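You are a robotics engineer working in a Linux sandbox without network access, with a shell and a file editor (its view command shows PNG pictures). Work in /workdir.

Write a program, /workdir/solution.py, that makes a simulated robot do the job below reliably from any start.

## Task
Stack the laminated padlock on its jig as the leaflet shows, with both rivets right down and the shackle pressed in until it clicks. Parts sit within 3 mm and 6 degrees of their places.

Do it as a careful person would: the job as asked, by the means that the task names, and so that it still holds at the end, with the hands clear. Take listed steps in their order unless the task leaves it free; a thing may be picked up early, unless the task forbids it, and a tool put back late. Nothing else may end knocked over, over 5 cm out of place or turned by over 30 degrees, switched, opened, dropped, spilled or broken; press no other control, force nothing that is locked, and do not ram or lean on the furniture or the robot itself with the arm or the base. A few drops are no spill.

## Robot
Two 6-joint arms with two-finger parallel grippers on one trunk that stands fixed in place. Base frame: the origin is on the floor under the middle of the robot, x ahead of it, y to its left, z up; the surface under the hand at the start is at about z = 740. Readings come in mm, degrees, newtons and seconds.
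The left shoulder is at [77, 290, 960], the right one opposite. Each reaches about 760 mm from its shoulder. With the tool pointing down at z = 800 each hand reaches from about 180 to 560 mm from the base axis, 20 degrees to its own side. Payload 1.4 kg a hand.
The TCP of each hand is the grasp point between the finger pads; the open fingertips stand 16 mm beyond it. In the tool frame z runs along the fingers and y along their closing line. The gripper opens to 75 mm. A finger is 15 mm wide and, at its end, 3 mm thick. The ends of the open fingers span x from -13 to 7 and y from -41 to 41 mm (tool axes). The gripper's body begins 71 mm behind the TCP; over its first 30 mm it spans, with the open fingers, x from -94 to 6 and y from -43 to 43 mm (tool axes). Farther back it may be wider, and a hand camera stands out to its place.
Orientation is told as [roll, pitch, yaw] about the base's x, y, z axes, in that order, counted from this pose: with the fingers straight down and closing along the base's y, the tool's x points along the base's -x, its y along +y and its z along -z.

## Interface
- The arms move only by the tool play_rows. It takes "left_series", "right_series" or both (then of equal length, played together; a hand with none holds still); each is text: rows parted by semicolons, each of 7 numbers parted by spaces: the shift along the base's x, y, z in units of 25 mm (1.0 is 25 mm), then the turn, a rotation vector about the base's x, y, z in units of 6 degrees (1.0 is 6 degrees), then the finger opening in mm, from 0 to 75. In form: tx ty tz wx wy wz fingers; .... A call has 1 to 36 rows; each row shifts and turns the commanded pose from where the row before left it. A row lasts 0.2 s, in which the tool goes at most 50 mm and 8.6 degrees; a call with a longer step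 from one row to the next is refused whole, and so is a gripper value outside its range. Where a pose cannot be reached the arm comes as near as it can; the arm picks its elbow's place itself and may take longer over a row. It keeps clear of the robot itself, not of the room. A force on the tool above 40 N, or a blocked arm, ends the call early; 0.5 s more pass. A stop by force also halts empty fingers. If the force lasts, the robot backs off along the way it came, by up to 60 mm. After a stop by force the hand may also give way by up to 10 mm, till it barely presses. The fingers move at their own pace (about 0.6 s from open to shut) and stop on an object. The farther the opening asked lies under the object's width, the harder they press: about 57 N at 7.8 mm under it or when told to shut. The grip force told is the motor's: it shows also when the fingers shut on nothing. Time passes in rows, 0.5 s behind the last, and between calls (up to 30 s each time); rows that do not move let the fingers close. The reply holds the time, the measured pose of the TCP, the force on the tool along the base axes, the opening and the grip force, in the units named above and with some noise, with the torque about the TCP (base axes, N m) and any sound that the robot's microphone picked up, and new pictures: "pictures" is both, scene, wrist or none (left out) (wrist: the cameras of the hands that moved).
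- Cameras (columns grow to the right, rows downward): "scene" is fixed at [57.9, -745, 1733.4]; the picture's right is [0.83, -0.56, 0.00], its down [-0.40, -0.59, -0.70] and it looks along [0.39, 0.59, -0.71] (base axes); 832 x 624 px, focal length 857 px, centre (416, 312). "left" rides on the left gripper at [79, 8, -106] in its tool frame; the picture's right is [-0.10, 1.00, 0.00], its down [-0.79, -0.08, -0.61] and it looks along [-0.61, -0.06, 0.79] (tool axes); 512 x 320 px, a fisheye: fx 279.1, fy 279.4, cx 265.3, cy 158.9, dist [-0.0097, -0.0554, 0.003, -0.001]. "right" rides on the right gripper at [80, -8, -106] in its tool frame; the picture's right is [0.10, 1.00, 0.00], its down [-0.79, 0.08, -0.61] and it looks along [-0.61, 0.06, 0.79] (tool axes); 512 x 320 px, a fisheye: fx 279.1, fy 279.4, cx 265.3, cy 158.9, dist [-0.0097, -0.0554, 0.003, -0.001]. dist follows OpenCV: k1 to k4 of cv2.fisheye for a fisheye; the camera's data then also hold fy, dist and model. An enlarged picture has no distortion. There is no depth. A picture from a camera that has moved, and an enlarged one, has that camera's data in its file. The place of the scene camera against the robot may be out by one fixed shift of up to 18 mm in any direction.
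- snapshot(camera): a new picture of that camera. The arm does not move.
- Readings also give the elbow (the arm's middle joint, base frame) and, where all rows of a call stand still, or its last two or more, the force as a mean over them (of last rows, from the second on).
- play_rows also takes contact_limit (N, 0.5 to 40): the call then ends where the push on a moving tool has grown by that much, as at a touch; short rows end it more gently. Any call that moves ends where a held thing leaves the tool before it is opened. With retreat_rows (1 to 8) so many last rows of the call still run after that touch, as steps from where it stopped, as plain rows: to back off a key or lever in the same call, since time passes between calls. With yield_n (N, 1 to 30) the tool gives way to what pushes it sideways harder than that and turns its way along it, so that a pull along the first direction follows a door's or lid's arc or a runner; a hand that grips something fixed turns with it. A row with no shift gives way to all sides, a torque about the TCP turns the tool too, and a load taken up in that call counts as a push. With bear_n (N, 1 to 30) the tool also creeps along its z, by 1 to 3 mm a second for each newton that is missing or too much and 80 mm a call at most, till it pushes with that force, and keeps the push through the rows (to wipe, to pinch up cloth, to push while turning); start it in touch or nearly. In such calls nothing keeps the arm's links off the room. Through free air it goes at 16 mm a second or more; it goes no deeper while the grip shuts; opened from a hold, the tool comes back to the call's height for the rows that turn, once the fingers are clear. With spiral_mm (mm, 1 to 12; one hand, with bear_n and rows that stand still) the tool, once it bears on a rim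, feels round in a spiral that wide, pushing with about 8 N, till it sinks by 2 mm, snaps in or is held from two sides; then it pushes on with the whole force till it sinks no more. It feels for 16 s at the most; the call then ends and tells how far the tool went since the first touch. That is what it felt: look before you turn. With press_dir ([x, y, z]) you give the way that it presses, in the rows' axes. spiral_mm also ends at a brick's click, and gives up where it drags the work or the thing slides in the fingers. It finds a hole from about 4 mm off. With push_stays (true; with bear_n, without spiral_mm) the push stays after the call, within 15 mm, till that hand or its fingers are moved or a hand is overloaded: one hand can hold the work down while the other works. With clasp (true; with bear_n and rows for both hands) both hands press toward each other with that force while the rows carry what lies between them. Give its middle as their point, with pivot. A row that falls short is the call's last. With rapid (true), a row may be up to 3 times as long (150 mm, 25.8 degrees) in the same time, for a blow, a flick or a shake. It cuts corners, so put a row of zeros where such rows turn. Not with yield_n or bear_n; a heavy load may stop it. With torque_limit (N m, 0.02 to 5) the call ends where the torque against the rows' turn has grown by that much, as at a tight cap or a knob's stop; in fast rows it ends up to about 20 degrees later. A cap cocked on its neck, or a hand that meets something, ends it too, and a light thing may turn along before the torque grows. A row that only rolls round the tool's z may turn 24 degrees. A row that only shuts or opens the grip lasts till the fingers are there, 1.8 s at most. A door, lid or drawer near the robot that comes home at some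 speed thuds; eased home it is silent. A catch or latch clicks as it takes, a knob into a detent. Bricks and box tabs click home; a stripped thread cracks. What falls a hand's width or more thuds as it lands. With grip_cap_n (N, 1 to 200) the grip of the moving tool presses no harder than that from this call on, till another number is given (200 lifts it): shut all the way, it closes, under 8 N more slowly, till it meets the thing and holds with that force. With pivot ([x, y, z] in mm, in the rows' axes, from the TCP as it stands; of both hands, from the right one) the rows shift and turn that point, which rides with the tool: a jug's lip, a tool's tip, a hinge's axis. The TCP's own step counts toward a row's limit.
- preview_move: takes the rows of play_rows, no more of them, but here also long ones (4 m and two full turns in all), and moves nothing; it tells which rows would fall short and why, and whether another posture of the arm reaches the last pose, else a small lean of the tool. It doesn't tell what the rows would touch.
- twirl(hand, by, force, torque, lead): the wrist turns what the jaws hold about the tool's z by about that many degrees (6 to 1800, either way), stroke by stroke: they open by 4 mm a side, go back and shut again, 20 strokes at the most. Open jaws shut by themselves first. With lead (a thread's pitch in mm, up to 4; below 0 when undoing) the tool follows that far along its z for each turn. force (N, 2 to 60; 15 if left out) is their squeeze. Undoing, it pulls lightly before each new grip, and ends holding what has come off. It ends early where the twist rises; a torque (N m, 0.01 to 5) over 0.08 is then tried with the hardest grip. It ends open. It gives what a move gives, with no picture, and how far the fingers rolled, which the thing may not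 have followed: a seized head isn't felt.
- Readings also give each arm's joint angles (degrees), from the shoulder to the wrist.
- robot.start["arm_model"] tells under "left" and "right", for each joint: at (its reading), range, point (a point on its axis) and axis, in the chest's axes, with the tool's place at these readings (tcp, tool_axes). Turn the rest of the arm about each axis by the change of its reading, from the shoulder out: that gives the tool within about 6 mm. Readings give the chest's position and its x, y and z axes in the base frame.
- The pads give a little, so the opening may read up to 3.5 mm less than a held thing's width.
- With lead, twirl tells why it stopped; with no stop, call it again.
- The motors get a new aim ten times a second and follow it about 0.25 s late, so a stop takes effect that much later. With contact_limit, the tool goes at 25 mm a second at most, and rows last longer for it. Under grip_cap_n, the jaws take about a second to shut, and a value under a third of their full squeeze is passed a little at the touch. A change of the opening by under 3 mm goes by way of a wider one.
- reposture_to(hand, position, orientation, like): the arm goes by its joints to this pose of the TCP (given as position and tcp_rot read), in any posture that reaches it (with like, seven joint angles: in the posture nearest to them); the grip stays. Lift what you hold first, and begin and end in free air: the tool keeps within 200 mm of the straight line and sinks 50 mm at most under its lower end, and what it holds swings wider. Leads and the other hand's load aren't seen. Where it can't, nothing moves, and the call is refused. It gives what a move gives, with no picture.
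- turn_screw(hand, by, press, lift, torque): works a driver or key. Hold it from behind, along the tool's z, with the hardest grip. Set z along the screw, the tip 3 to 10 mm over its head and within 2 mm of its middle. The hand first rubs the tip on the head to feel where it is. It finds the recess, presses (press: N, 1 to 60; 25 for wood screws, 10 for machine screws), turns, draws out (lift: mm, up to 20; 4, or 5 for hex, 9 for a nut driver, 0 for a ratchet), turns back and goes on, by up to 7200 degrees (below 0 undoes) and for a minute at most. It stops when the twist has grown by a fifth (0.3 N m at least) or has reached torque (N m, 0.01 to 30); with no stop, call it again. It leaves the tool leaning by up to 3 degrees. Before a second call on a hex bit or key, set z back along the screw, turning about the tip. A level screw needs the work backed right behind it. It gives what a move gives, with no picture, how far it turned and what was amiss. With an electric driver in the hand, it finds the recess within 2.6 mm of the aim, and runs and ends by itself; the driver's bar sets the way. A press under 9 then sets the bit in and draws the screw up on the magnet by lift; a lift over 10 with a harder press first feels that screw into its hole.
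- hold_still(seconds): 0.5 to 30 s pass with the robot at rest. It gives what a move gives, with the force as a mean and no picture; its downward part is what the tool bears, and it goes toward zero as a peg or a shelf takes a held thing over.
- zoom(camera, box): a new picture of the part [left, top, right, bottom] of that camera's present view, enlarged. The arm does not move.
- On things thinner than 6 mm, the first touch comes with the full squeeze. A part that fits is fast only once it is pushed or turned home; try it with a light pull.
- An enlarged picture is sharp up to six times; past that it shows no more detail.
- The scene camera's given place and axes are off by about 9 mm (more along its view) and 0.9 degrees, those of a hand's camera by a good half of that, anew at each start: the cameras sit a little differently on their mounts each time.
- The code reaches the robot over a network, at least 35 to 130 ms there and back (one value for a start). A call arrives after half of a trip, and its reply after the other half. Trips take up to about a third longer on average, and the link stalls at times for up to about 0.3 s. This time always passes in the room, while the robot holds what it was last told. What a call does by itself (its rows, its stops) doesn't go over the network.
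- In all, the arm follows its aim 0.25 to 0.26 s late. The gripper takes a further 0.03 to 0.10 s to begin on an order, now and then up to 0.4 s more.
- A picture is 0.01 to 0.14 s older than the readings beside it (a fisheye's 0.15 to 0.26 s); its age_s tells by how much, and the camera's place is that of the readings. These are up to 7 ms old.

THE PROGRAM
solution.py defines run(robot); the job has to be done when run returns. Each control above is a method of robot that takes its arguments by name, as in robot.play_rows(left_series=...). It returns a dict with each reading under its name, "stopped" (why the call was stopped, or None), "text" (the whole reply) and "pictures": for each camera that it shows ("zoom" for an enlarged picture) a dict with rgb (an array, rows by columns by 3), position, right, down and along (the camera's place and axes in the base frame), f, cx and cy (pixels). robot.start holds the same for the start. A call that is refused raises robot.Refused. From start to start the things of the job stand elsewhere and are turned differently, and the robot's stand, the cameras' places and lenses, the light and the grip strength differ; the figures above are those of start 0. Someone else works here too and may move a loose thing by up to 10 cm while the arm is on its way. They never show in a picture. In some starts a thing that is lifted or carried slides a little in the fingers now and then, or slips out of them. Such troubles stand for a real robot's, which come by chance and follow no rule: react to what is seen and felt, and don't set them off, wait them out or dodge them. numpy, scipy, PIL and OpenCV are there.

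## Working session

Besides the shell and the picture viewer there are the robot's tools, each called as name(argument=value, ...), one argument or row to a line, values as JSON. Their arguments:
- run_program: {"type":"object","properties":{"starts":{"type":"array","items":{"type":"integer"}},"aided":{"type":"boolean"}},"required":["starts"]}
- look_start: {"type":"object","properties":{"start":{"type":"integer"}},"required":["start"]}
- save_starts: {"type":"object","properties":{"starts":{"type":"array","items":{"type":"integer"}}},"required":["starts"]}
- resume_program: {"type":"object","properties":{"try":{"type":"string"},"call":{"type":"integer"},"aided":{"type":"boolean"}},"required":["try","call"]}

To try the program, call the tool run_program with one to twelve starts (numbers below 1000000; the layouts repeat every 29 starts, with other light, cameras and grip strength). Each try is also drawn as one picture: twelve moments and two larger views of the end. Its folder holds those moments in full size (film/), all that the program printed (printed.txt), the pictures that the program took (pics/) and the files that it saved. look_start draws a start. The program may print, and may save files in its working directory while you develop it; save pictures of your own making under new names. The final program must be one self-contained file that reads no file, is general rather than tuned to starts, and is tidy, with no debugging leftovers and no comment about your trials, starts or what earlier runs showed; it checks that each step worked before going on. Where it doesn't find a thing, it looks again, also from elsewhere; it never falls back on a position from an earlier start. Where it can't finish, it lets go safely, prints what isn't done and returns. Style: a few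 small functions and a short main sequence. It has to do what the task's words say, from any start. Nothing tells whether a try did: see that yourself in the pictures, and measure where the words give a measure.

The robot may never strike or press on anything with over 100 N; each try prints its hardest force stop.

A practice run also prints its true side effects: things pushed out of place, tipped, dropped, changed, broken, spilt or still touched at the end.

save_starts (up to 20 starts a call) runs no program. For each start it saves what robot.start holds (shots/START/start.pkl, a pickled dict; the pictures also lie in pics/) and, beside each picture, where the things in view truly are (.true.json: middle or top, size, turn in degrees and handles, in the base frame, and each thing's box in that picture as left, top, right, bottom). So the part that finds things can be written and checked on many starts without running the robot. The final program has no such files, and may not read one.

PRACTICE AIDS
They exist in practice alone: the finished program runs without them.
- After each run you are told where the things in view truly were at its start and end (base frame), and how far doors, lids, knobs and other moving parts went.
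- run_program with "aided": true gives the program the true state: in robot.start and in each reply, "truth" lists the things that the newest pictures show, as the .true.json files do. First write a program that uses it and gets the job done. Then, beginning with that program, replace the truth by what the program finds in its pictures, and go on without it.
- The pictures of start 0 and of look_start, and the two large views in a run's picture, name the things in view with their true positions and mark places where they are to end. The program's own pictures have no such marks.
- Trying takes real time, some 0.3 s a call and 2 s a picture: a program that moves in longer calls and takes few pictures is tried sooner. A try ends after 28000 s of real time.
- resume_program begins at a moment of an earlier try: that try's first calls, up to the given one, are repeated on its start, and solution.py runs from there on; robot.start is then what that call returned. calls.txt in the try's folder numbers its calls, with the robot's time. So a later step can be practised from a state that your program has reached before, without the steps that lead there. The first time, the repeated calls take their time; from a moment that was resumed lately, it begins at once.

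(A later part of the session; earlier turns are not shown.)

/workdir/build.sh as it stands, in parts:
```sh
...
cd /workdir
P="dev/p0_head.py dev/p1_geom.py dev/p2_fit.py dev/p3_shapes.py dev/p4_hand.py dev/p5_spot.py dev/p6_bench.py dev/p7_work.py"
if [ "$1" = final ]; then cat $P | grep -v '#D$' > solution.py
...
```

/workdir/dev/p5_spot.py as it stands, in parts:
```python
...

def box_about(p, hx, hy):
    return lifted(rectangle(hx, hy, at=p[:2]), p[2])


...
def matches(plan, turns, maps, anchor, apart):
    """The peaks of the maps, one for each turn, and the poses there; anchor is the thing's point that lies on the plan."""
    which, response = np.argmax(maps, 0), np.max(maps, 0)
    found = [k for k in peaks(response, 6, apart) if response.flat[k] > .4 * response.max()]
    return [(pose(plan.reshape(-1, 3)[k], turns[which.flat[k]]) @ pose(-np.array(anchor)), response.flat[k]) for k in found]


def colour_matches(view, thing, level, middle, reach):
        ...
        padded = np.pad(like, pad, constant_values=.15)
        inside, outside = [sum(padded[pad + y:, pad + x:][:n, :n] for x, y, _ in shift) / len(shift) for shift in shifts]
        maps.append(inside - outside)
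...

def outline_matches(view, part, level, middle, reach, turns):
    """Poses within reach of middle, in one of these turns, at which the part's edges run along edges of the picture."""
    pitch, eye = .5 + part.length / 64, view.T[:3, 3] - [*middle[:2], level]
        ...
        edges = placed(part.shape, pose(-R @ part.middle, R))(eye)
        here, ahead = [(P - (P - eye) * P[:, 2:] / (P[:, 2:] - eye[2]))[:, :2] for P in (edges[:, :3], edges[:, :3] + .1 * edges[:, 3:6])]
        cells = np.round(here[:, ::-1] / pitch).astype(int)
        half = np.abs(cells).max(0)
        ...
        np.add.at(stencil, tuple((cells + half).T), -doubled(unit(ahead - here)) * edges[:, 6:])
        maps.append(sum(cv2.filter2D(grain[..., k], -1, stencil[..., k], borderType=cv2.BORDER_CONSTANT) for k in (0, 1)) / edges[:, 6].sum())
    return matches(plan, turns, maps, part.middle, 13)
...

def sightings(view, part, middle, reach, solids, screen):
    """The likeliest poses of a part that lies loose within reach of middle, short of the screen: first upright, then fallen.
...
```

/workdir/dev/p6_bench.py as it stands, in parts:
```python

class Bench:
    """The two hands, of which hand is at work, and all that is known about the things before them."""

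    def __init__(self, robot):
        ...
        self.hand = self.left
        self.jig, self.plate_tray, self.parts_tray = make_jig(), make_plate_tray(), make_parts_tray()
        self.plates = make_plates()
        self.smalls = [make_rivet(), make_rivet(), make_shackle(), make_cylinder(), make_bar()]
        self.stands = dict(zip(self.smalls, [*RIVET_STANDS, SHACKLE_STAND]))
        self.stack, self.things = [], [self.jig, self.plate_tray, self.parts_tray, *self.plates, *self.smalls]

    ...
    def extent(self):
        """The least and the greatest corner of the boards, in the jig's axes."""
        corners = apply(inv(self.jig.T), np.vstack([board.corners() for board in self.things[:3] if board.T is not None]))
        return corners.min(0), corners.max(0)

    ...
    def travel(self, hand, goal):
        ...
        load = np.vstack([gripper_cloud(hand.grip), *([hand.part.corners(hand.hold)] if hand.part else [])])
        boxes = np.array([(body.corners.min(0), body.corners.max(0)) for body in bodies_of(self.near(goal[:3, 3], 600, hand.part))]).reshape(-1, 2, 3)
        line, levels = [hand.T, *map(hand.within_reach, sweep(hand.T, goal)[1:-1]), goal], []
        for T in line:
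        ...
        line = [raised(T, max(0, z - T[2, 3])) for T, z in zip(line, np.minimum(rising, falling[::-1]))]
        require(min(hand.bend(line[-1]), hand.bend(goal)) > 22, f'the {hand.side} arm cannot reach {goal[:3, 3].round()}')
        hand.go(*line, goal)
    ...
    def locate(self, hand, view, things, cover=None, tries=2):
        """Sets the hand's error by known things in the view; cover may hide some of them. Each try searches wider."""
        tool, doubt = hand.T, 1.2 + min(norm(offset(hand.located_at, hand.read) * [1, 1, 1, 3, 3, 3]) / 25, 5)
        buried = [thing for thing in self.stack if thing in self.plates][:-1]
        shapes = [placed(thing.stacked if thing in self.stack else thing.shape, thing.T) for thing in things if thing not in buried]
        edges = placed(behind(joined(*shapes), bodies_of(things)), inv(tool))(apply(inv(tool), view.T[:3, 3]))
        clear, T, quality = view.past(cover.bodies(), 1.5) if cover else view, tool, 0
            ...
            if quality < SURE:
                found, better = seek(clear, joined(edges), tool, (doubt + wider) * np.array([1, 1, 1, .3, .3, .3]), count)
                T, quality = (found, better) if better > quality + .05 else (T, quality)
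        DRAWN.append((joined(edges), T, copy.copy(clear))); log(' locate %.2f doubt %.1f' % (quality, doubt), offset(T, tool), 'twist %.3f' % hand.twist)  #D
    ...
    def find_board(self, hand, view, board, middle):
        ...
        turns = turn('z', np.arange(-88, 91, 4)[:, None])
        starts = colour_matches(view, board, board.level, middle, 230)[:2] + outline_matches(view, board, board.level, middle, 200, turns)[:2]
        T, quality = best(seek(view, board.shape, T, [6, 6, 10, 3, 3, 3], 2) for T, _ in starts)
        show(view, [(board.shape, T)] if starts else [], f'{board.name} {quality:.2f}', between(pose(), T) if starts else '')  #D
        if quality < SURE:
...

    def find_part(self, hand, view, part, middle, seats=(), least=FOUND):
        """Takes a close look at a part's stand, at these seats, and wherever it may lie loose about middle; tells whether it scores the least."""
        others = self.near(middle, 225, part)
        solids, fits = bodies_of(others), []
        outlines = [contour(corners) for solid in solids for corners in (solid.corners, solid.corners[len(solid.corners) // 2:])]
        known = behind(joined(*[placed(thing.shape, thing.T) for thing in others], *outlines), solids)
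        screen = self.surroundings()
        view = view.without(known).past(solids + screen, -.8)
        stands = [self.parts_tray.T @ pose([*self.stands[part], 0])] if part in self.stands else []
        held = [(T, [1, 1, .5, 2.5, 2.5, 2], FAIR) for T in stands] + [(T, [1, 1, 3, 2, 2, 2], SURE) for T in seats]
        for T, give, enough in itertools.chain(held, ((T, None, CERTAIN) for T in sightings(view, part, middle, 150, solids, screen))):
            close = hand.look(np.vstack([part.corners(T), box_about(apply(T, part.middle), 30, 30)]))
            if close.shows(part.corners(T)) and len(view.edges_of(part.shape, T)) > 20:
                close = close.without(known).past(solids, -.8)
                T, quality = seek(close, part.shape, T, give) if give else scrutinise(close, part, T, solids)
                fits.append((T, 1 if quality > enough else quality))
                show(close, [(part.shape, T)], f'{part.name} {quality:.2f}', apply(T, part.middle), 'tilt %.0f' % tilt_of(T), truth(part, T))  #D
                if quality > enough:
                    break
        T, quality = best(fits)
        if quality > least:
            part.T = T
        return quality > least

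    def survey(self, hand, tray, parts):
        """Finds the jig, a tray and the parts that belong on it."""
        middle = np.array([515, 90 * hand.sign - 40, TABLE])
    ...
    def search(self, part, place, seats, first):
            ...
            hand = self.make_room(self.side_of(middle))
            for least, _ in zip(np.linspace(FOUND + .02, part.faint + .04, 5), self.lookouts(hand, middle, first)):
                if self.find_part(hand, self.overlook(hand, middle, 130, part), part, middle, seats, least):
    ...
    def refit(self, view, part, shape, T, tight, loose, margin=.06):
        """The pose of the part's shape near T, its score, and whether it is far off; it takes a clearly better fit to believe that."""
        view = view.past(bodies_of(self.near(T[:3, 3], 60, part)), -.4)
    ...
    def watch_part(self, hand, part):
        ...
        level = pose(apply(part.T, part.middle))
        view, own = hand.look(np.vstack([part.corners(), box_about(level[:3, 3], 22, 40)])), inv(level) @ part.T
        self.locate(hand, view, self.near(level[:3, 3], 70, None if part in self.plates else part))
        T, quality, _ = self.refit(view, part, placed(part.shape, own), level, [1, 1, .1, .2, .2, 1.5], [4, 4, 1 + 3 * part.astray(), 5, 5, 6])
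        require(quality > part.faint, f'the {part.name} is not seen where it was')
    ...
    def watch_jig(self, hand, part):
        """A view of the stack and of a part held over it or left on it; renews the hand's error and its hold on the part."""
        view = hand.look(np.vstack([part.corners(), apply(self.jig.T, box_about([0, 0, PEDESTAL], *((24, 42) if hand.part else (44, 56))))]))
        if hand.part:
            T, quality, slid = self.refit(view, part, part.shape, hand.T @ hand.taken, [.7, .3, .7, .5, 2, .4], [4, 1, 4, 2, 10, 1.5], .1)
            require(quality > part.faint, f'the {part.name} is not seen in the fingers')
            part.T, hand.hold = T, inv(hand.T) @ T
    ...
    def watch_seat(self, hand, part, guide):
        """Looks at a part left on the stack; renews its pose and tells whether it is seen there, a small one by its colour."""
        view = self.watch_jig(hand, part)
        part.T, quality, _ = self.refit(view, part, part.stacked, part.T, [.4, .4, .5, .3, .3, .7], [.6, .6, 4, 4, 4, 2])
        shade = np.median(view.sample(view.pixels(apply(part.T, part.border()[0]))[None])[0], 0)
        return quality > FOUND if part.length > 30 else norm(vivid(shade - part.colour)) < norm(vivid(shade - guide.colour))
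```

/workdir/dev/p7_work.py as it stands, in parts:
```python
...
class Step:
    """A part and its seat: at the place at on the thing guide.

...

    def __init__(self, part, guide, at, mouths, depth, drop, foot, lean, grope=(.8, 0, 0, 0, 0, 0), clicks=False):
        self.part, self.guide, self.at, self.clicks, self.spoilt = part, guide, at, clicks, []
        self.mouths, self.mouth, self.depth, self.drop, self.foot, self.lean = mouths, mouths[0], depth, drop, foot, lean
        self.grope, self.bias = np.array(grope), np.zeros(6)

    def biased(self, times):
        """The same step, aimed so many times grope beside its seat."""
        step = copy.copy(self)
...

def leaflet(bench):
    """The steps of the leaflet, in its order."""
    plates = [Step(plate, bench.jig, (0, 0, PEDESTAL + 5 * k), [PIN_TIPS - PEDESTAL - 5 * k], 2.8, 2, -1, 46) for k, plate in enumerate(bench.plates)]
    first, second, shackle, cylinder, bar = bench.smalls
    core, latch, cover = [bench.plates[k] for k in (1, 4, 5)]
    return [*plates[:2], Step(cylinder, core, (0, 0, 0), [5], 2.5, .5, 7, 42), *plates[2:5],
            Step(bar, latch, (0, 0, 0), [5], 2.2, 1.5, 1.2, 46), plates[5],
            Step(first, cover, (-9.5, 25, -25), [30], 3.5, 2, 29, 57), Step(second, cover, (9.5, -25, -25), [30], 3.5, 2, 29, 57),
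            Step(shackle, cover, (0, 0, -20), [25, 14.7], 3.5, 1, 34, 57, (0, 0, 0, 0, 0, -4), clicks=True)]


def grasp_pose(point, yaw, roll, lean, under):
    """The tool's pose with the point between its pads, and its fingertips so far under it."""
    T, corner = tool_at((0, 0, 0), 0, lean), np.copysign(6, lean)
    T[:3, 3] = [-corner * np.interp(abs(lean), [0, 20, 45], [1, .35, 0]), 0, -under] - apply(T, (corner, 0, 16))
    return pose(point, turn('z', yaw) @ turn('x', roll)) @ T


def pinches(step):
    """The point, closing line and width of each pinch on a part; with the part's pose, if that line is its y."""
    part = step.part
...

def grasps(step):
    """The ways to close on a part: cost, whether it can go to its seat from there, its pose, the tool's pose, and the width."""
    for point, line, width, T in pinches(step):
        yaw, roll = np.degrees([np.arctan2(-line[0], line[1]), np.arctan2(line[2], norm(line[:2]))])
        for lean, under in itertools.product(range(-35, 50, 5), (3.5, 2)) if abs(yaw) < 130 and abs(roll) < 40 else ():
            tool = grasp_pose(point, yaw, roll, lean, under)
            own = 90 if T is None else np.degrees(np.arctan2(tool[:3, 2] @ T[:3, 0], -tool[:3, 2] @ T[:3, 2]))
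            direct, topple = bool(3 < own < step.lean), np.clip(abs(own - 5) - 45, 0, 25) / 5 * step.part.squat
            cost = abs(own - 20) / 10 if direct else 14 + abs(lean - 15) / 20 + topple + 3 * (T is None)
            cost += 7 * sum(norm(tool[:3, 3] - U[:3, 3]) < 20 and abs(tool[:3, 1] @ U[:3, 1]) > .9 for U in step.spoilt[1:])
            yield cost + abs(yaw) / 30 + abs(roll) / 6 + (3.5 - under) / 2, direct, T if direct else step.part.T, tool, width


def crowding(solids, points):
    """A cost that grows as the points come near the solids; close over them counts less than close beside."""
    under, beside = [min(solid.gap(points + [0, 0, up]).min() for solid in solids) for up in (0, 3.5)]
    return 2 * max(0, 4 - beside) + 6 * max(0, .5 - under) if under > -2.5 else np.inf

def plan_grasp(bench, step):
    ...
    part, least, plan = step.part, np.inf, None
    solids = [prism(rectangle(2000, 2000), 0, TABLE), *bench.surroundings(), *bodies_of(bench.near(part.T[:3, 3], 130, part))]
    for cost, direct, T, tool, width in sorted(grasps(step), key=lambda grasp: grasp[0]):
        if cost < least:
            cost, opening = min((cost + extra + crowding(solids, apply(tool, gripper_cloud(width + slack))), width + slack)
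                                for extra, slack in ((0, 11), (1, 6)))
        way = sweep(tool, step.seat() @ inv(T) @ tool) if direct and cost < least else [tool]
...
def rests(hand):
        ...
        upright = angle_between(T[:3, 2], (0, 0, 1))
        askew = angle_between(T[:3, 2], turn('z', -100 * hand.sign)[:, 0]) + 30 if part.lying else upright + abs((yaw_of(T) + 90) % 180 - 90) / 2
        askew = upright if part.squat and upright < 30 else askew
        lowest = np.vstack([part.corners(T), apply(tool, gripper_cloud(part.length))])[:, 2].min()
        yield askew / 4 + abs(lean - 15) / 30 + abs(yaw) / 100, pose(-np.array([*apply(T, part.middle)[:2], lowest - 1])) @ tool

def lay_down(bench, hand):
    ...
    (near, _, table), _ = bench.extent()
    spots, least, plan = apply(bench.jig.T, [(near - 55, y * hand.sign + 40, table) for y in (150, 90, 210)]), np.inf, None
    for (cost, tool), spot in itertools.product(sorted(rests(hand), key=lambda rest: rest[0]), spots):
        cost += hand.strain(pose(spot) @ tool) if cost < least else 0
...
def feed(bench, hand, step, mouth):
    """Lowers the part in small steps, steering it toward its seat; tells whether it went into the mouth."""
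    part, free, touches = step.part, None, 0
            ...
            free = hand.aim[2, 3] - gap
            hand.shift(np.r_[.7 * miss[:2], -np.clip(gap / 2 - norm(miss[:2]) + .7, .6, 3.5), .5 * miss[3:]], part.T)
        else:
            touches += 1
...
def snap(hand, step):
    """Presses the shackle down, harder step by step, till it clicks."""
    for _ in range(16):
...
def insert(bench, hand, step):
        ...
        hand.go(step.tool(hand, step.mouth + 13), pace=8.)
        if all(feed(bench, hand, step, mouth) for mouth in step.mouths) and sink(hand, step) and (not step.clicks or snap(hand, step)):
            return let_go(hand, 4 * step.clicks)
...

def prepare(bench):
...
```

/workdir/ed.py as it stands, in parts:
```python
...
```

```bash
cd /workdir && cat > /tmp/e.py <<'EOF'
from ed import sub
p='p5_spot'
sub(p,'''    """The peaks of the maps, one for each turn, and the poses there; anchor is the thing's point that lies on the plan."""''',
'''    """Poses and heights of the peaks in the maps, one map a turn; anchor is the thing's point that lies on the plan."""''')
sub(p,'''    return [(pose(plan.reshape(-1, 3)[k], turns[which.flat[k]]) @ pose(-np.array(anchor)), response.flat[k]) for k in found]''',
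'''    places, origin = plan.reshape(-1, 3), pose(-np.array(anchor))
    return [(pose(places[k], turns[which.flat[k]]) @ origin, response.flat[k]) for k in found]''')
sub(p,'''        inside, outside = [sum(padded[pad + y:, pad + x:][:n, :n] for x, y, _ in shift) / len(shift) for shift in shifts]''',
'''        inside, outside = [sum(padded[pad + y:, pad + x:][:n, :n] for x, y, _ in rim) / len(rim) for rim in shifts]''')
sub(p,'''    """Poses within reach of middle, in one of these turns, at which the part's edges run along edges of the picture."""''',
'''    """Poses within reach of middle, in one of these turns, at which the part's edges run along the picture's."""''')
sub(p,'''        here, ahead = [(P - (P - eye) * P[:, 2:] / (P[:, 2:] - eye[2]))[:, :2] for P in (edges[:, :3], edges[:, :3] + .1 * edges[:, 3:6])]''',
'''        here, ahead = [(P - (P - eye) * P[:, 2:] / (P[:, 2:] - eye[2]))[:, :2]
                       for P in (edges[:, :3], edges[:, :3] + .1 * edges[:, 3:6])]''')
sub(p,'''        maps.append(sum(cv2.filter2D(grain[..., k], -1, stencil[..., k], borderType=cv2.BORDER_CONSTANT) for k in (0, 1)) / edges[:, 6].sum())''',
'''        responses = [cv2.filter2D(grain[..., k], -1, stencil[..., k], borderType=cv2.BORDER_CONSTANT) for k in (0, 1)]
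        maps.append(sum(responses) / edges[:, 6].sum())''')
s=open('dev/p5_spot.py').read()
a=s.index('def sightings(')
s=s[:a]+'''def likeliest(view, part, found, give, solids, screen):
    """The best three of these matches that differ from each other and do not lie in the screen."""
    poses = [landed(view, part, T, solids) for T, _ in found]
    poses = [T for T in poses if all(solid.gap(lifted([apply(T, part.middle)[:2]], TABLE + 1)) > 0 for solid in screen)]
    fits = [seek_loose(view, part, T, give, 2) for T in poses]
    log('  sightings', [(apply(T, part.middle).round().tolist(), round(float(q), 2)) for T, q in fits])  #D
    poses = [T for T, quality in leading(fits, 8) if quality > .15]
    return [T for k, T in enumerate(poses)
            if all(norm(part.corners(T) - part.corners(U), axis=1).mean() > 3 for U in poses[:k])][:3]


def sightings(view, part, middle, reach, solids, screen):
    """The likeliest poses of a part that lies loose within reach of middle: first upright, then fallen.

    Plates differ mainly in colour, so their outline alone is sought only once all have been told apart."""
    if part.top < 20:
        yield from likeliest(view, part, colour_matches(view, part, TABLE + 12, middle, reach), LEVEL, solids, screen)
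    if part.lying or part.T is not None:
        keep, give = (3, LEVEL) if part.lying else (6, ANY_WAY)
        tiles = [middle[:2] + np.multiply(at, reach / 1.5) for at in itertools.product((-1, 0, 1), repeat=2)]
        found = [outline_matches(view, part, TABLE + 18, tile, reach / 3, part.fallen(6))[:keep] for tile in tiles]
        yield from likeliest(view, part, sum(found, []), give, solids, screen)


def scrutinise(view, part, T, solids):
    """The pose of a loose part near T, and its score; it counts as tilted only if that fits clearly better."""
    turns = [np.eye(3), *part.fallen(20)] if part.round else []
    others = [landed(view, part, pose(apply(T, part.middle), R) @ pose(-part.middle), solids) for R in turns]
    plain = free = best(seek_loose(view, part, start, LEVEL, 2) for start in [T, *others])
    for spin in (0, 0, 180):
        start = free[0] @ pose(R=turn('z', spin))
        tilts = [(0, 0), *disc(22, n=6)] if free is plain or free[1] < CERTAIN else []
        free = best([free, *[seek_loose(view, part, start, ANY_WAY, 2, turn('xy', tilt)) for tilt in tilts]])
    borne = seek_loose(view, part, landed(view, part, free[0], solids), [1, 1, .1, 2, 2, 2], 0)
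    log('  scrutinise', part.name, '%.2f' % plain[1], apply(plain[0], part.middle), 'borne %.2f' % borne[1], apply(borne[0], part.middle), '%.0f' % tilt_of(borne[0]), 'free %.2f' % free[1], apply(free[0], part.middle), '%.0f' % tilt_of(free[0]))  #D
    sunk = borne[0][2, 3] - free[0][2, 3]
    return best([plain, (borne[0], borne[1] - .04), (borne[0] if sunk > 0 else free[0], (free[1] - .1) * (sunk < 4))])
'''
open('dev/p5_spot.py','w').write(s)

b='p6_bench'
sub(b,'''        corners = apply(inv(self.jig.T), np.vstack([board.corners() for board in self.things[:3] if board.T is not None]))
''','''        corners = np.vstack([board.corners() for board in self.boards if board.T is not None])
        corners = apply(inv(self.jig.T), corners)
''')
sub(b,'''        self.jig, self.plate_tray, self.parts_tray = make_jig(), make_plate_tray(), make_parts_tray()
''','''        self.boards = self.jig, self.plate_tray, self.parts_tray = make_jig(), make_plate_tray(), make_parts_tray()
''')
sub(b,"[], [self.jig, self.plate_tray, self.parts_tray, *self.plates, *self.smalls]","[], [*self.boards, *self.plates, *self.smalls]")
sub(b,'''        boxes = np.array([(body.corners.min(0), body.corners.max(0)) for body in bodies_of(self.near(goal[:3, 3], 600, hand.part))]).reshape(-1, 2, 3)
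''','''        bodies = bodies_of(self.near(goal[:3, 3], 600, hand.part))
        boxes = np.array([(body.corners.min(0), body.corners.max(0)) for body in bodies]).reshape(-1, 2, 3)
''')
sub(b,'''        require(min(hand.bend(line[-1]), hand.bend(goal)) > 22, f'the {hand.side} arm cannot reach {goal[:3, 3].round()}')''',
'''        require(min(hand.bend(line[-1]), hand.bend(goal)) > 22, f'the {hand.side} arm does not reach so far')''')
sub(b,'''        """Sets the hand's error by known things in the view; cover may hide some of them. Each try searches wider."""
        tool, doubt = hand.T, 1.2 + min(norm(offset(hand.located_at, hand.read) * [1, 1, 1, 3, 3, 3]) / 25, 5)
        buried = [thing for thing in self.stack if thing in self.plates][:-1]
        shapes = [placed(thing.stacked if thing in self.stack else thing.shape, thing.T) for thing in things if thing not in buried]
''','''        """Sets the hand's error by known things in the view, which cover may hide in part; each try searches wider."""
        tool, doubt = hand.T, 1.2 + min(norm(offset(hand.located_at, hand.read) * [1, 1, 1, 3, 3, 3]) / 25, 5)
        buried = [thing for thing in self.stack if thing in self.plates][:-1]
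        shapes = [placed(thing.stacked if thing in self.stack else thing.shape, thing.T)
                  for thing in things if thing not in buried]
''')
sub(b,'''                found, better = seek(clear, joined(edges), tool, (doubt + wider) * np.array([1, 1, 1, .3, .3, .3]), count)
''','''                give = (doubt + wider) * np.array([1, 1, 1, .3, .3, .3])
                found, better = seek(clear, joined(edges), tool, give, count)
''')
sub(b,'''        starts = colour_matches(view, board, board.level, middle, 230)[:2] + outline_matches(view, board, board.level, middle, 200, turns)[:2]
''','''        starts = colour_matches(view, board, board.level, middle, 230)[:2]
        starts += outline_matches(view, board, board.level, middle, 200, turns)[:2]
''')
s=open('dev/p6_bench.py').read()
a=s.index('    def find_part('); e=s.index('    def survey(')
s=s[:a]+'''    def find_part(self, hand, view, part, middle, seats=(), least=FOUND):
        """Takes a close look at a part's stand, at these seats, and wherever it may lie loose about middle.

        Tells whether the best of these scores more than least."""
        others, screen, fits = self.near(middle, 225, part), self.surroundings(), []
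        known, solids = scenery(others), bodies_of(others)
        view = view.without(known).past(solids + screen, -.8)
        stands = [self.parts_tray.T @ pose([*self.stands[part], 0])] if part in self.stands else []
        held = [(T, [1, 1, .5, 2.5, 2.5, 2], FAIR) for T in stands] + [(T, [1, 1, 3, 2, 2, 2], SURE) for T in seats]
        loose = ((T, None, CERTAIN) for T in sightings(view, part, middle, 150, solids, screen))
        for T, give, enough in itertools.chain(held, loose):
            close = hand.look(np.vstack([part.corners(T), box_about(apply(T, part.middle), 30, 30)]))
            if close.shows(part.corners(T)) and len(view.edges_of(part.shape, T)) > 20:
                close = close.without(known).past(solids, -.8)
                T, quality = seek(close, part.shape, T, give) if give else scrutinise(close, part, T, solids)
                fits.append((T, 1 if quality > enough else quality))
                show(close, [(part.shape, T)], f'{part.name} {quality:.2f}', apply(T, part.middle), 'tilt %.0f' % tilt_of(T), truth(part, T))  #D
                if quality > enough:
                    break
        T, quality = best(fits)
        if quality > least:
            part.T = T
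        return quality > least

'''+s[e:]
open('dev/p6_bench.py','w').write(s)
sub(p,'''def box_about(''','''def scenery(things):
    """A shape with all the edges of these things, and the outlines of their bodies and of the bodies' tops."""
    solids = bodies_of(things)
    outlines = [contour(solid.corners[first:]) for solid in solids for first in (0, len(solid.corners) // 2)]
    return behind(joined(*[placed(thing.shape, thing.T) for thing in things], *outlines), solids)


def box_about(''')
sub(b,'''        """Finds the jig, a tray and the parts that belong on it."""''','''        """Finds the jig, a tray and the parts that belong on it, on that hand's side of the table."""''')
sub(b,'''            for least, _ in zip(np.linspace(FOUND + .02, part.faint + .04, 5), self.lookouts(hand, middle, first)):''','''            for least, _ in zip(np.linspace(FOUND + .02, part.faint + .04, 5), self.lookouts(hand, middle, first)):''')
sub(b,'''        """The pose of the part's shape near T, its score, and whether it is far off; it takes a clearly better fit to believe that."""''',
'''        """The pose of the part's shape near T, its score, and whether it is far off, which takes a better score."""''')
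sub(b,'''        view, own = hand.look(np.vstack([part.corners(), box_about(level[:3, 3], 22, 40)])), inv(level) @ part.T
''','''        own, loose = inv(level) @ part.T, [4, 4, 4 if part.astray() else 1, 5, 5, 6]
        view = hand.look(np.vstack([part.corners(), box_about(level[:3, 3], 22, 40)]))
''')
sub(b,"[1, 1, .1, .2, .2, 1.5], [4, 4, 1 + 3 * part.astray(), 5, 5, 6])","[1, 1, .1, .2, .2, 1.5], loose)")
sub(b,'''        """A view of the stack and of a part held over it or left on it; renews the hand's error and its hold on the part."""
        view = hand.look(np.vstack([part.corners(), apply(self.jig.T, box_about([0, 0, PEDESTAL], *((24, 42) if hand.part else (44, 56))))]))
        if hand.part:
            T, quality, slid = self.refit(view, part, part.shape, hand.T @ hand.taken, [.7, .3, .7, .5, 2, .4], [4, 1, 4, 2, 10, 1.5], .1)
''','''        """A view of the stack and of a part held over it or left on it; renews the hand's error and its hold."""
        area = lifted(rectangle(24, 42) if hand.part else rectangle(44, 56), PEDESTAL)
        view = hand.look(np.vstack([part.corners(), apply(self.jig.T, area)]))
        if hand.part:
            tight, loose = [.7, .3, .7, .5, 2, .4], [4, 1, 4, 2, 10, 1.5]
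            T, quality, slid = self.refit(view, part, part.shape, hand.T @ hand.taken, tight, loose, .1)
''')
sub(b,'''        """Looks at a part left on the stack; renews its pose and tells whether it is seen there, a small one by its colour."""
        view = self.watch_jig(hand, part)
        part.T, quality, _ = self.refit(view, part, part.stacked, part.T, [.4, .4, .5, .3, .3, .7], [.6, .6, 4, 4, 4, 2])
        shade = np.median(view.sample(view.pixels(apply(part.T, part.border()[0]))[None])[0], 0)
        return quality > FOUND if part.length > 30 else norm(vivid(shade - part.colour)) < norm(vivid(shade - guide.colour))
''','''        """Renews the pose of a part left on the stack; tells whether it is seen there, a small one by its colour."""
        view, tight, loose = self.watch_jig(hand, part), [.4, .4, .5, .3, .3, .7], [.6, .6, 4, 4, 4, 2]
        part.T, quality, _ = self.refit(view, part, part.stacked, part.T, tight, loose)
        if part.length > 30:
            return quality > FOUND
        shade = np.median(view.sample(view.pixels(apply(part.T, part.border()[0]))[None])[0], 0)
        return norm(vivid(shade - part.colour)) < norm(vivid(shade - guide.colour))
''')
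sub(b,'''

class Bench:''','''

# ---------------------------------------------------------------- the bench

class Bench:''')

w='p7_work'
s=open('dev/p7_work.py').read()
a=s.index('    """A part and its seat'); e=s.index('    def __init__(self, part, guide')
s=s[:a]+'''    """A part and its seat, which is the place at on the thing guide.

    mouths  the heights over the seat at which its legs begin to go in
    depth   how far below a mouth they are surely in
    drop    the height from which it may be let go
    foot    the height of the fingertips over its base
    lean    the most that the fingers may lean against it
    grope   the way in which its pose in the fingers is least sure
    spoilt  the tool's poses at which a grip has failed
    """

'''+s[e:]
a=s.index('    def __init__(self, part, guide'); e=s.index('    def biased(')
s=s[:a]+'''    def __init__(self, part, guide, at, mouths, depth, drop, foot, lean, grope=(.8, 0, 0, 0, 0, 0), clicks=False):
        self.part, self.guide, self.at, self.clicks = part, guide, at, clicks
        self.mouths, self.mouth, self.depth, self.drop = mouths, mouths[0], depth, drop
        self.foot, self.lean, self.spoilt = foot, lean, []
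        self.grope, self.bias = np.array(grope), np.zeros(6)

'''+s[e:]
a=s.index('def leaflet('); e=s.index('def grasp_pose(')
s=s[:a]+'''def leaflet(bench):
    """The steps of the leaflet, in its order."""
    def plate(k):
        level = PEDESTAL + 5 * k
        return Step(bench.plates[k], bench.jig, (0, 0, level), [PIN_TIPS - level], depth=2.8, drop=2, foot=-1, lean=46)

    *rivets, shackle, cylinder, bar = bench.smalls
    core, latch, cover = [bench.plates[k] for k in (1, 4, 5)]
    return [plate(0), plate(1),
            Step(cylinder, core, (0, 0, 0), [5], depth=2.5, drop=.5, foot=7, lean=42),
            plate(2), plate(3), plate(4),
            Step(bar, latch, (0, 0, 0), [5], depth=2.2, drop=1.5, foot=1.2, lean=46),
            plate(5),
            Step(rivets[0], cover, (-9.5, 25, -25), [30], depth=3.5, drop=2, foot=29, lean=57),
            Step(rivets[1], cover, (9.5, -25, -25), [30], depth=3.5, drop=2, foot=29, lean=57),
            Step(shackle, cover, (0, 0, -20), [25, 14.7], depth=3.5, drop=1, foot=34, lean=57,
                 grope=(0, 0, 0, 0, 0, -4), clicks=True)]


'''+s[e:]
a=s.index('def grasps('); e=s.index('def crowding(')
s=s[:a]+'''def grasps(step):
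    """The ways to close on a part: cost, whether it can go straight to its seat, its pose, the tool's, the width."""
    for point, line, width, T in pinches(step):
        yaw, roll = np.degrees([np.arctan2(-line[0], line[1]), np.arctan2(line[2], norm(line[:2]))])
        if abs(yaw) >= 130 or abs(roll) >= 40:
            continue
        for lean, under in itertools.product(range(-35, 50, 5), (3.5, 2)):
            tool = grasp_pose(point, yaw, roll, lean, under)
            own = 90 if T is None else np.degrees(np.arctan2(tool[:3, 2] @ T[:3, 0], -tool[:3, 2] @ T[:3, 2]))
            direct, topple = bool(3 < own < step.lean), np.clip(abs(own - 5) - 45, 0, 25) / 5 * step.part.squat
            failed = sum(norm(tool[:3, 3] - U[:3, 3]) < 20 and abs(tool[:3, 1] @ U[:3, 1]) > .9 for U in step.spoilt[1:])
            cost = abs(own - 20) / 10 if direct else 14 + abs(lean - 15) / 20 + topple + 3 * (T is None)
            cost += 7 * failed + abs(yaw) / 30 + abs(roll) / 6 + (3.5 - under) / 2
            yield cost, direct, T if direct else step.part.T, tool, width


'''+s[e:]
open('dev/p7_work.py','w').write(s)
sub(w,'''    solids = [prism(rectangle(2000, 2000), 0, TABLE), *bench.surroundings(), *bodies_of(bench.near(part.T[:3, 3], 130, part))]
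''','''    table, neighbours = prism(rectangle(2000, 2000), 0, TABLE), bench.near(part.T[:3, 3], 130, part)
    solids = [table, *bench.surroundings(), *bodies_of(neighbours)]
''')
sub(w,'''            cost, opening = min((cost + extra + crowding(solids, apply(tool, gripper_cloud(width + slack))), width + slack)
                                for extra, slack in ((0, 11), (1, 6)))''','''            cost, opening = min((cost + extra + crowding(solids, apply(tool, gripper_cloud(opening))), opening)
                                for extra, opening in ((0, width + 11), (1, width + 6)))''')
sub(w,'''        askew = angle_between(T[:3, 2], turn('z', -100 * hand.sign)[:, 0]) + 30 if part.lying else upright + abs((yaw_of(T) + 90) % 180 - 90) / 2
        askew = upright if part.squat and upright < 30 else askew
''','''        if part.squat and upright < 30:
            askew = upright
        elif part.lying:
            askew = angle_between(T[:3, 2], turn('z', -100 * hand.sign)[:, 0]) + 30
        else:
            askew = upright + abs((yaw_of(T) + 90) % 180 - 90) / 2
''')
sub(w,'''        yield askew / 4 + abs(lean - 15) / 30 + abs(yaw) / 100, pose(-np.array([*apply(T, part.middle)[:2], lowest - 1])) @ tool''',
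'''        spot = np.array([*apply(T, part.middle)[:2], lowest - 1])
        yield askew / 4 + abs(lean - 15) / 30 + abs(yaw) / 100, pose(-spot) @ tool''')
sub(w,'''    spots, least, plan = apply(bench.jig.T, [(near - 55, y * hand.sign + 40, table) for y in (150, 90, 210)]), np.inf, None
''','''    spots = apply(bench.jig.T, [(near - 55, y * hand.sign + 40, table) for y in (150, 90, 210)])
    least, plan = np.inf, None
''')
sub(w,'''            hand.shift(np.r_[.7 * miss[:2], -np.clip(gap / 2 - norm(miss[:2]) + .7, .6, 3.5), .5 * miss[3:]], part.T)
''','''            down = np.clip(gap / 2 - norm(miss[:2]) + .7, .6, 3.5)
            hand.shift(np.r_[.7 * miss[:2], -down, .5 * miss[3:]], part.T)
''')
sub(w,'''    """Lowers the part in small steps, steering it toward its seat; tells whether it went into the mouth."""''','''    """Lowers the part bit by bit, steering it toward its seat; tells whether it went into the mouth."""''')
sub(w,"harder step by step, till","harder and harder, till")
sub(w,'''        if all(feed(bench, hand, step, mouth) for mouth in step.mouths) and sink(hand, step) and (not step.clicks or snap(hand, step)):
''','''        entered = all(feed(bench, hand, step, mouth) for mouth in step.mouths)
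        if entered and sink(hand, step) and (not step.clicks or snap(hand, step)):
''')
sub(w,'''    """After trouble, a part that is not fit to stay in the fingers is laid down, and one that is not in them is looked for."""''',
'''    """After trouble: lays down a part that needs a new grasp, and looks for one that is no longer in the fingers."""''')
sub(w,'''        print(f'Stopped: {reason}. Not fitted:', ', '.join(step.part.name for step in steps if step.part not in bench.stack))
''','''        left_over = [step.part.name for step in steps if step.part not in bench.stack]
        print(f'Stopped: {reason}. Not fitted: {", ".join(left_over)}.')
''')
sub(w,'''def prepare(bench):''','''# ---------------------------------------------------------------- the job

def prepare(bench):''')
EOF
PYTHONPATH=. python /tmp/e.py && ./build.sh final && awk 'length($0)>120{print NR": "$0}' solution.py
```

```text
1477 solution.py
1242:             failed = sum(norm(tool[:3, 3] - U[:3, 3]) < 20 and abs(tool[:3, 1] @ U[:3, 1]) > .9 for U in step.spoilt[1:])
```

```bash
cd /workdir && cat > /tmp/e.py <<'EOF'
from ed import sub
sub('p7_work','''            failed = sum(norm(tool[:3, 3] - U[:3, 3]) < 20 and abs(tool[:3, 1] @ U[:3, 1]) > .9 for U in step.spoilt[1:])
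''','''            failed = sum(norm((tool - U)[:3, 3]) < 20 and abs(tool[:3, 1] @ U[:3, 1]) > .9 for U in step.spoilt[1:])
''')
EOF
PYTHONPATH=. python /tmp/e.py && ./build.sh final && cat > same.py <<'EOF'
# replays a recorded run with the clean build and compares the commands
import sys,os,numpy as np
from replay import Fake
d=os.path.abspath(sys.argv[1]); G={}; exec(open('solution.py').read(),G)
class Check(Fake):
    worst=0
    def __getattr__(s,name):
        call=Fake.__getattr__(s,name)
        def c(**k):
            old=s.R[s.n][1]
            for key,v in k.items():
                if key.endswith('series'):
                    a,b=[np.array(x.replace(';',' ').split(),float) for x in (v,old[key])]
                    e=np.abs(a-b).max() if a.shape==b.shape else 99
                elif key=='box': e=np.abs(np.array(v)-old[key]).max()/100
                else: e=0
                if e>Check.worst: Check.worst=e; print(s.n,name,'diff',e)
                if e>1: raise SystemExit
            return call(**k)
        return c
f=Check(d); G['run'](f); print('replayed',f.n,'of',len(f.R),'worst',Check.worst)
EOF
(OMP_NUM_THREADS=1 python same.py runs/036_start22 2>&1 | tail -5) & (OMP_NUM_THREADS=1 python same.py runs/032_start100 2>&1 | tail -5); wait
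```

```text
1477 solution.py
376 play_rows diff 99
  File "<string>", line 809, in look
  File "/workdir/same.py", line 15, in c
    elif key=='box': e=np.abs(np.array(v)-old[key]).max()/100
                                          ~~~^^^^^
KeyError: 'box'
```

```bash
cd /workdir && python - <<'EOF'
import pickle
R,_=pickle.load(open('runs/032_start100/record.pkl','rb'))
print([(r[0],list(r[1])) for r in R[:6]], len(R))
R,_=pickle.load(open('runs/036_start22/record.pkl','rb'))
print([(i,r[0],list(r[1])) for i,r in enumerate(R)][372:378], len(R))
EOF
grep -n "STEP 10\|SABOT" runs/036_start22/log.txt; OMP_NUM_THREADS=1 python same.py runs/032_start100 2>&1 | head -5
```

```text
[('zoom', ['camera', 'box']), ('zoom', ['camera', 'box']), ('play_rows', ['left_series']), ('zoom', ['camera', 'box']), ('zoom', ['camera', 'box']), ('zoom', ['camera', 'box'])] 482
[(372, 'play_rows', ['right_series']), (373, 'play_rows', ['right_series']), (374, 'zoom', ['camera', 'box']), (375, 'play_rows', ['right_series']), (376, 'play_rows', ['right_series']), (377, 'play_rows', ['right_series'])] 556
724:[358] === STEP 10 cpu 81 t 366.2 437.9
762:[381] SABOTAGE shackle
Traceback (most recent call last):
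  File "/workdir/same.py", line 21, in <module>
    f=Check(d); G['run'](f); print('replayed',f.n,'of',len(f.R),'worst',Check.worst)
                ~~~~~~~~^^^
  File "<string>", line 1473, in run
```

```bash
cd /workdir && sed -i 's/old=s.R\[s.n\]\[1\]/old=s.R[s.n][1]\n            if s.R[s.n][0]!=name: print("diverges at",s.n); raise SystemExit/' same.py && (OMP_NUM_THREADS=1 python same.py runs/032_start100 2>&1 | tail -2) & (cd /workdir; sleep 1; OMP_NUM_THREADS=1 python same.py runs/036_start10 2>&1 | tail -2); wait; cd /workdir; grep -n "STEP 10\|SABOT" runs/032_start100/log.txt runs/036_start10/log.txt
```

```text
diverges at 474
Trying again: the latch plate is not seen where it was.
516 play_rows diff 99
runs/032_start100/log.txt:917:[450] === STEP 10 cpu 83 t 416.9 491.0
runs/036_start10/log.txt:1015:[498] === STEP 10 cpu 93 t 479.6 553.0
runs/036_start10/log.txt:1054:[521] SABOTAGE shackle
```

```bash
cd /workdir && ./build.sh final && mkdir -p old/v4 && cp -r dev solution.py old/v4/ && grep -nE "log\(|show\(|DRAWN|#D|sabotage|checkpoint|open\(" solution.py
```

```text
1477 solution.py
256:        self.image = cv2.GaussianBlur(np.log(self.rgb.astype(np.float32) + 25), (0, 0), .7)
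517:        self.name, self.shape, self.solids, self.colour = name, shape, solids, np.log(np.add(colour, 25.))
```

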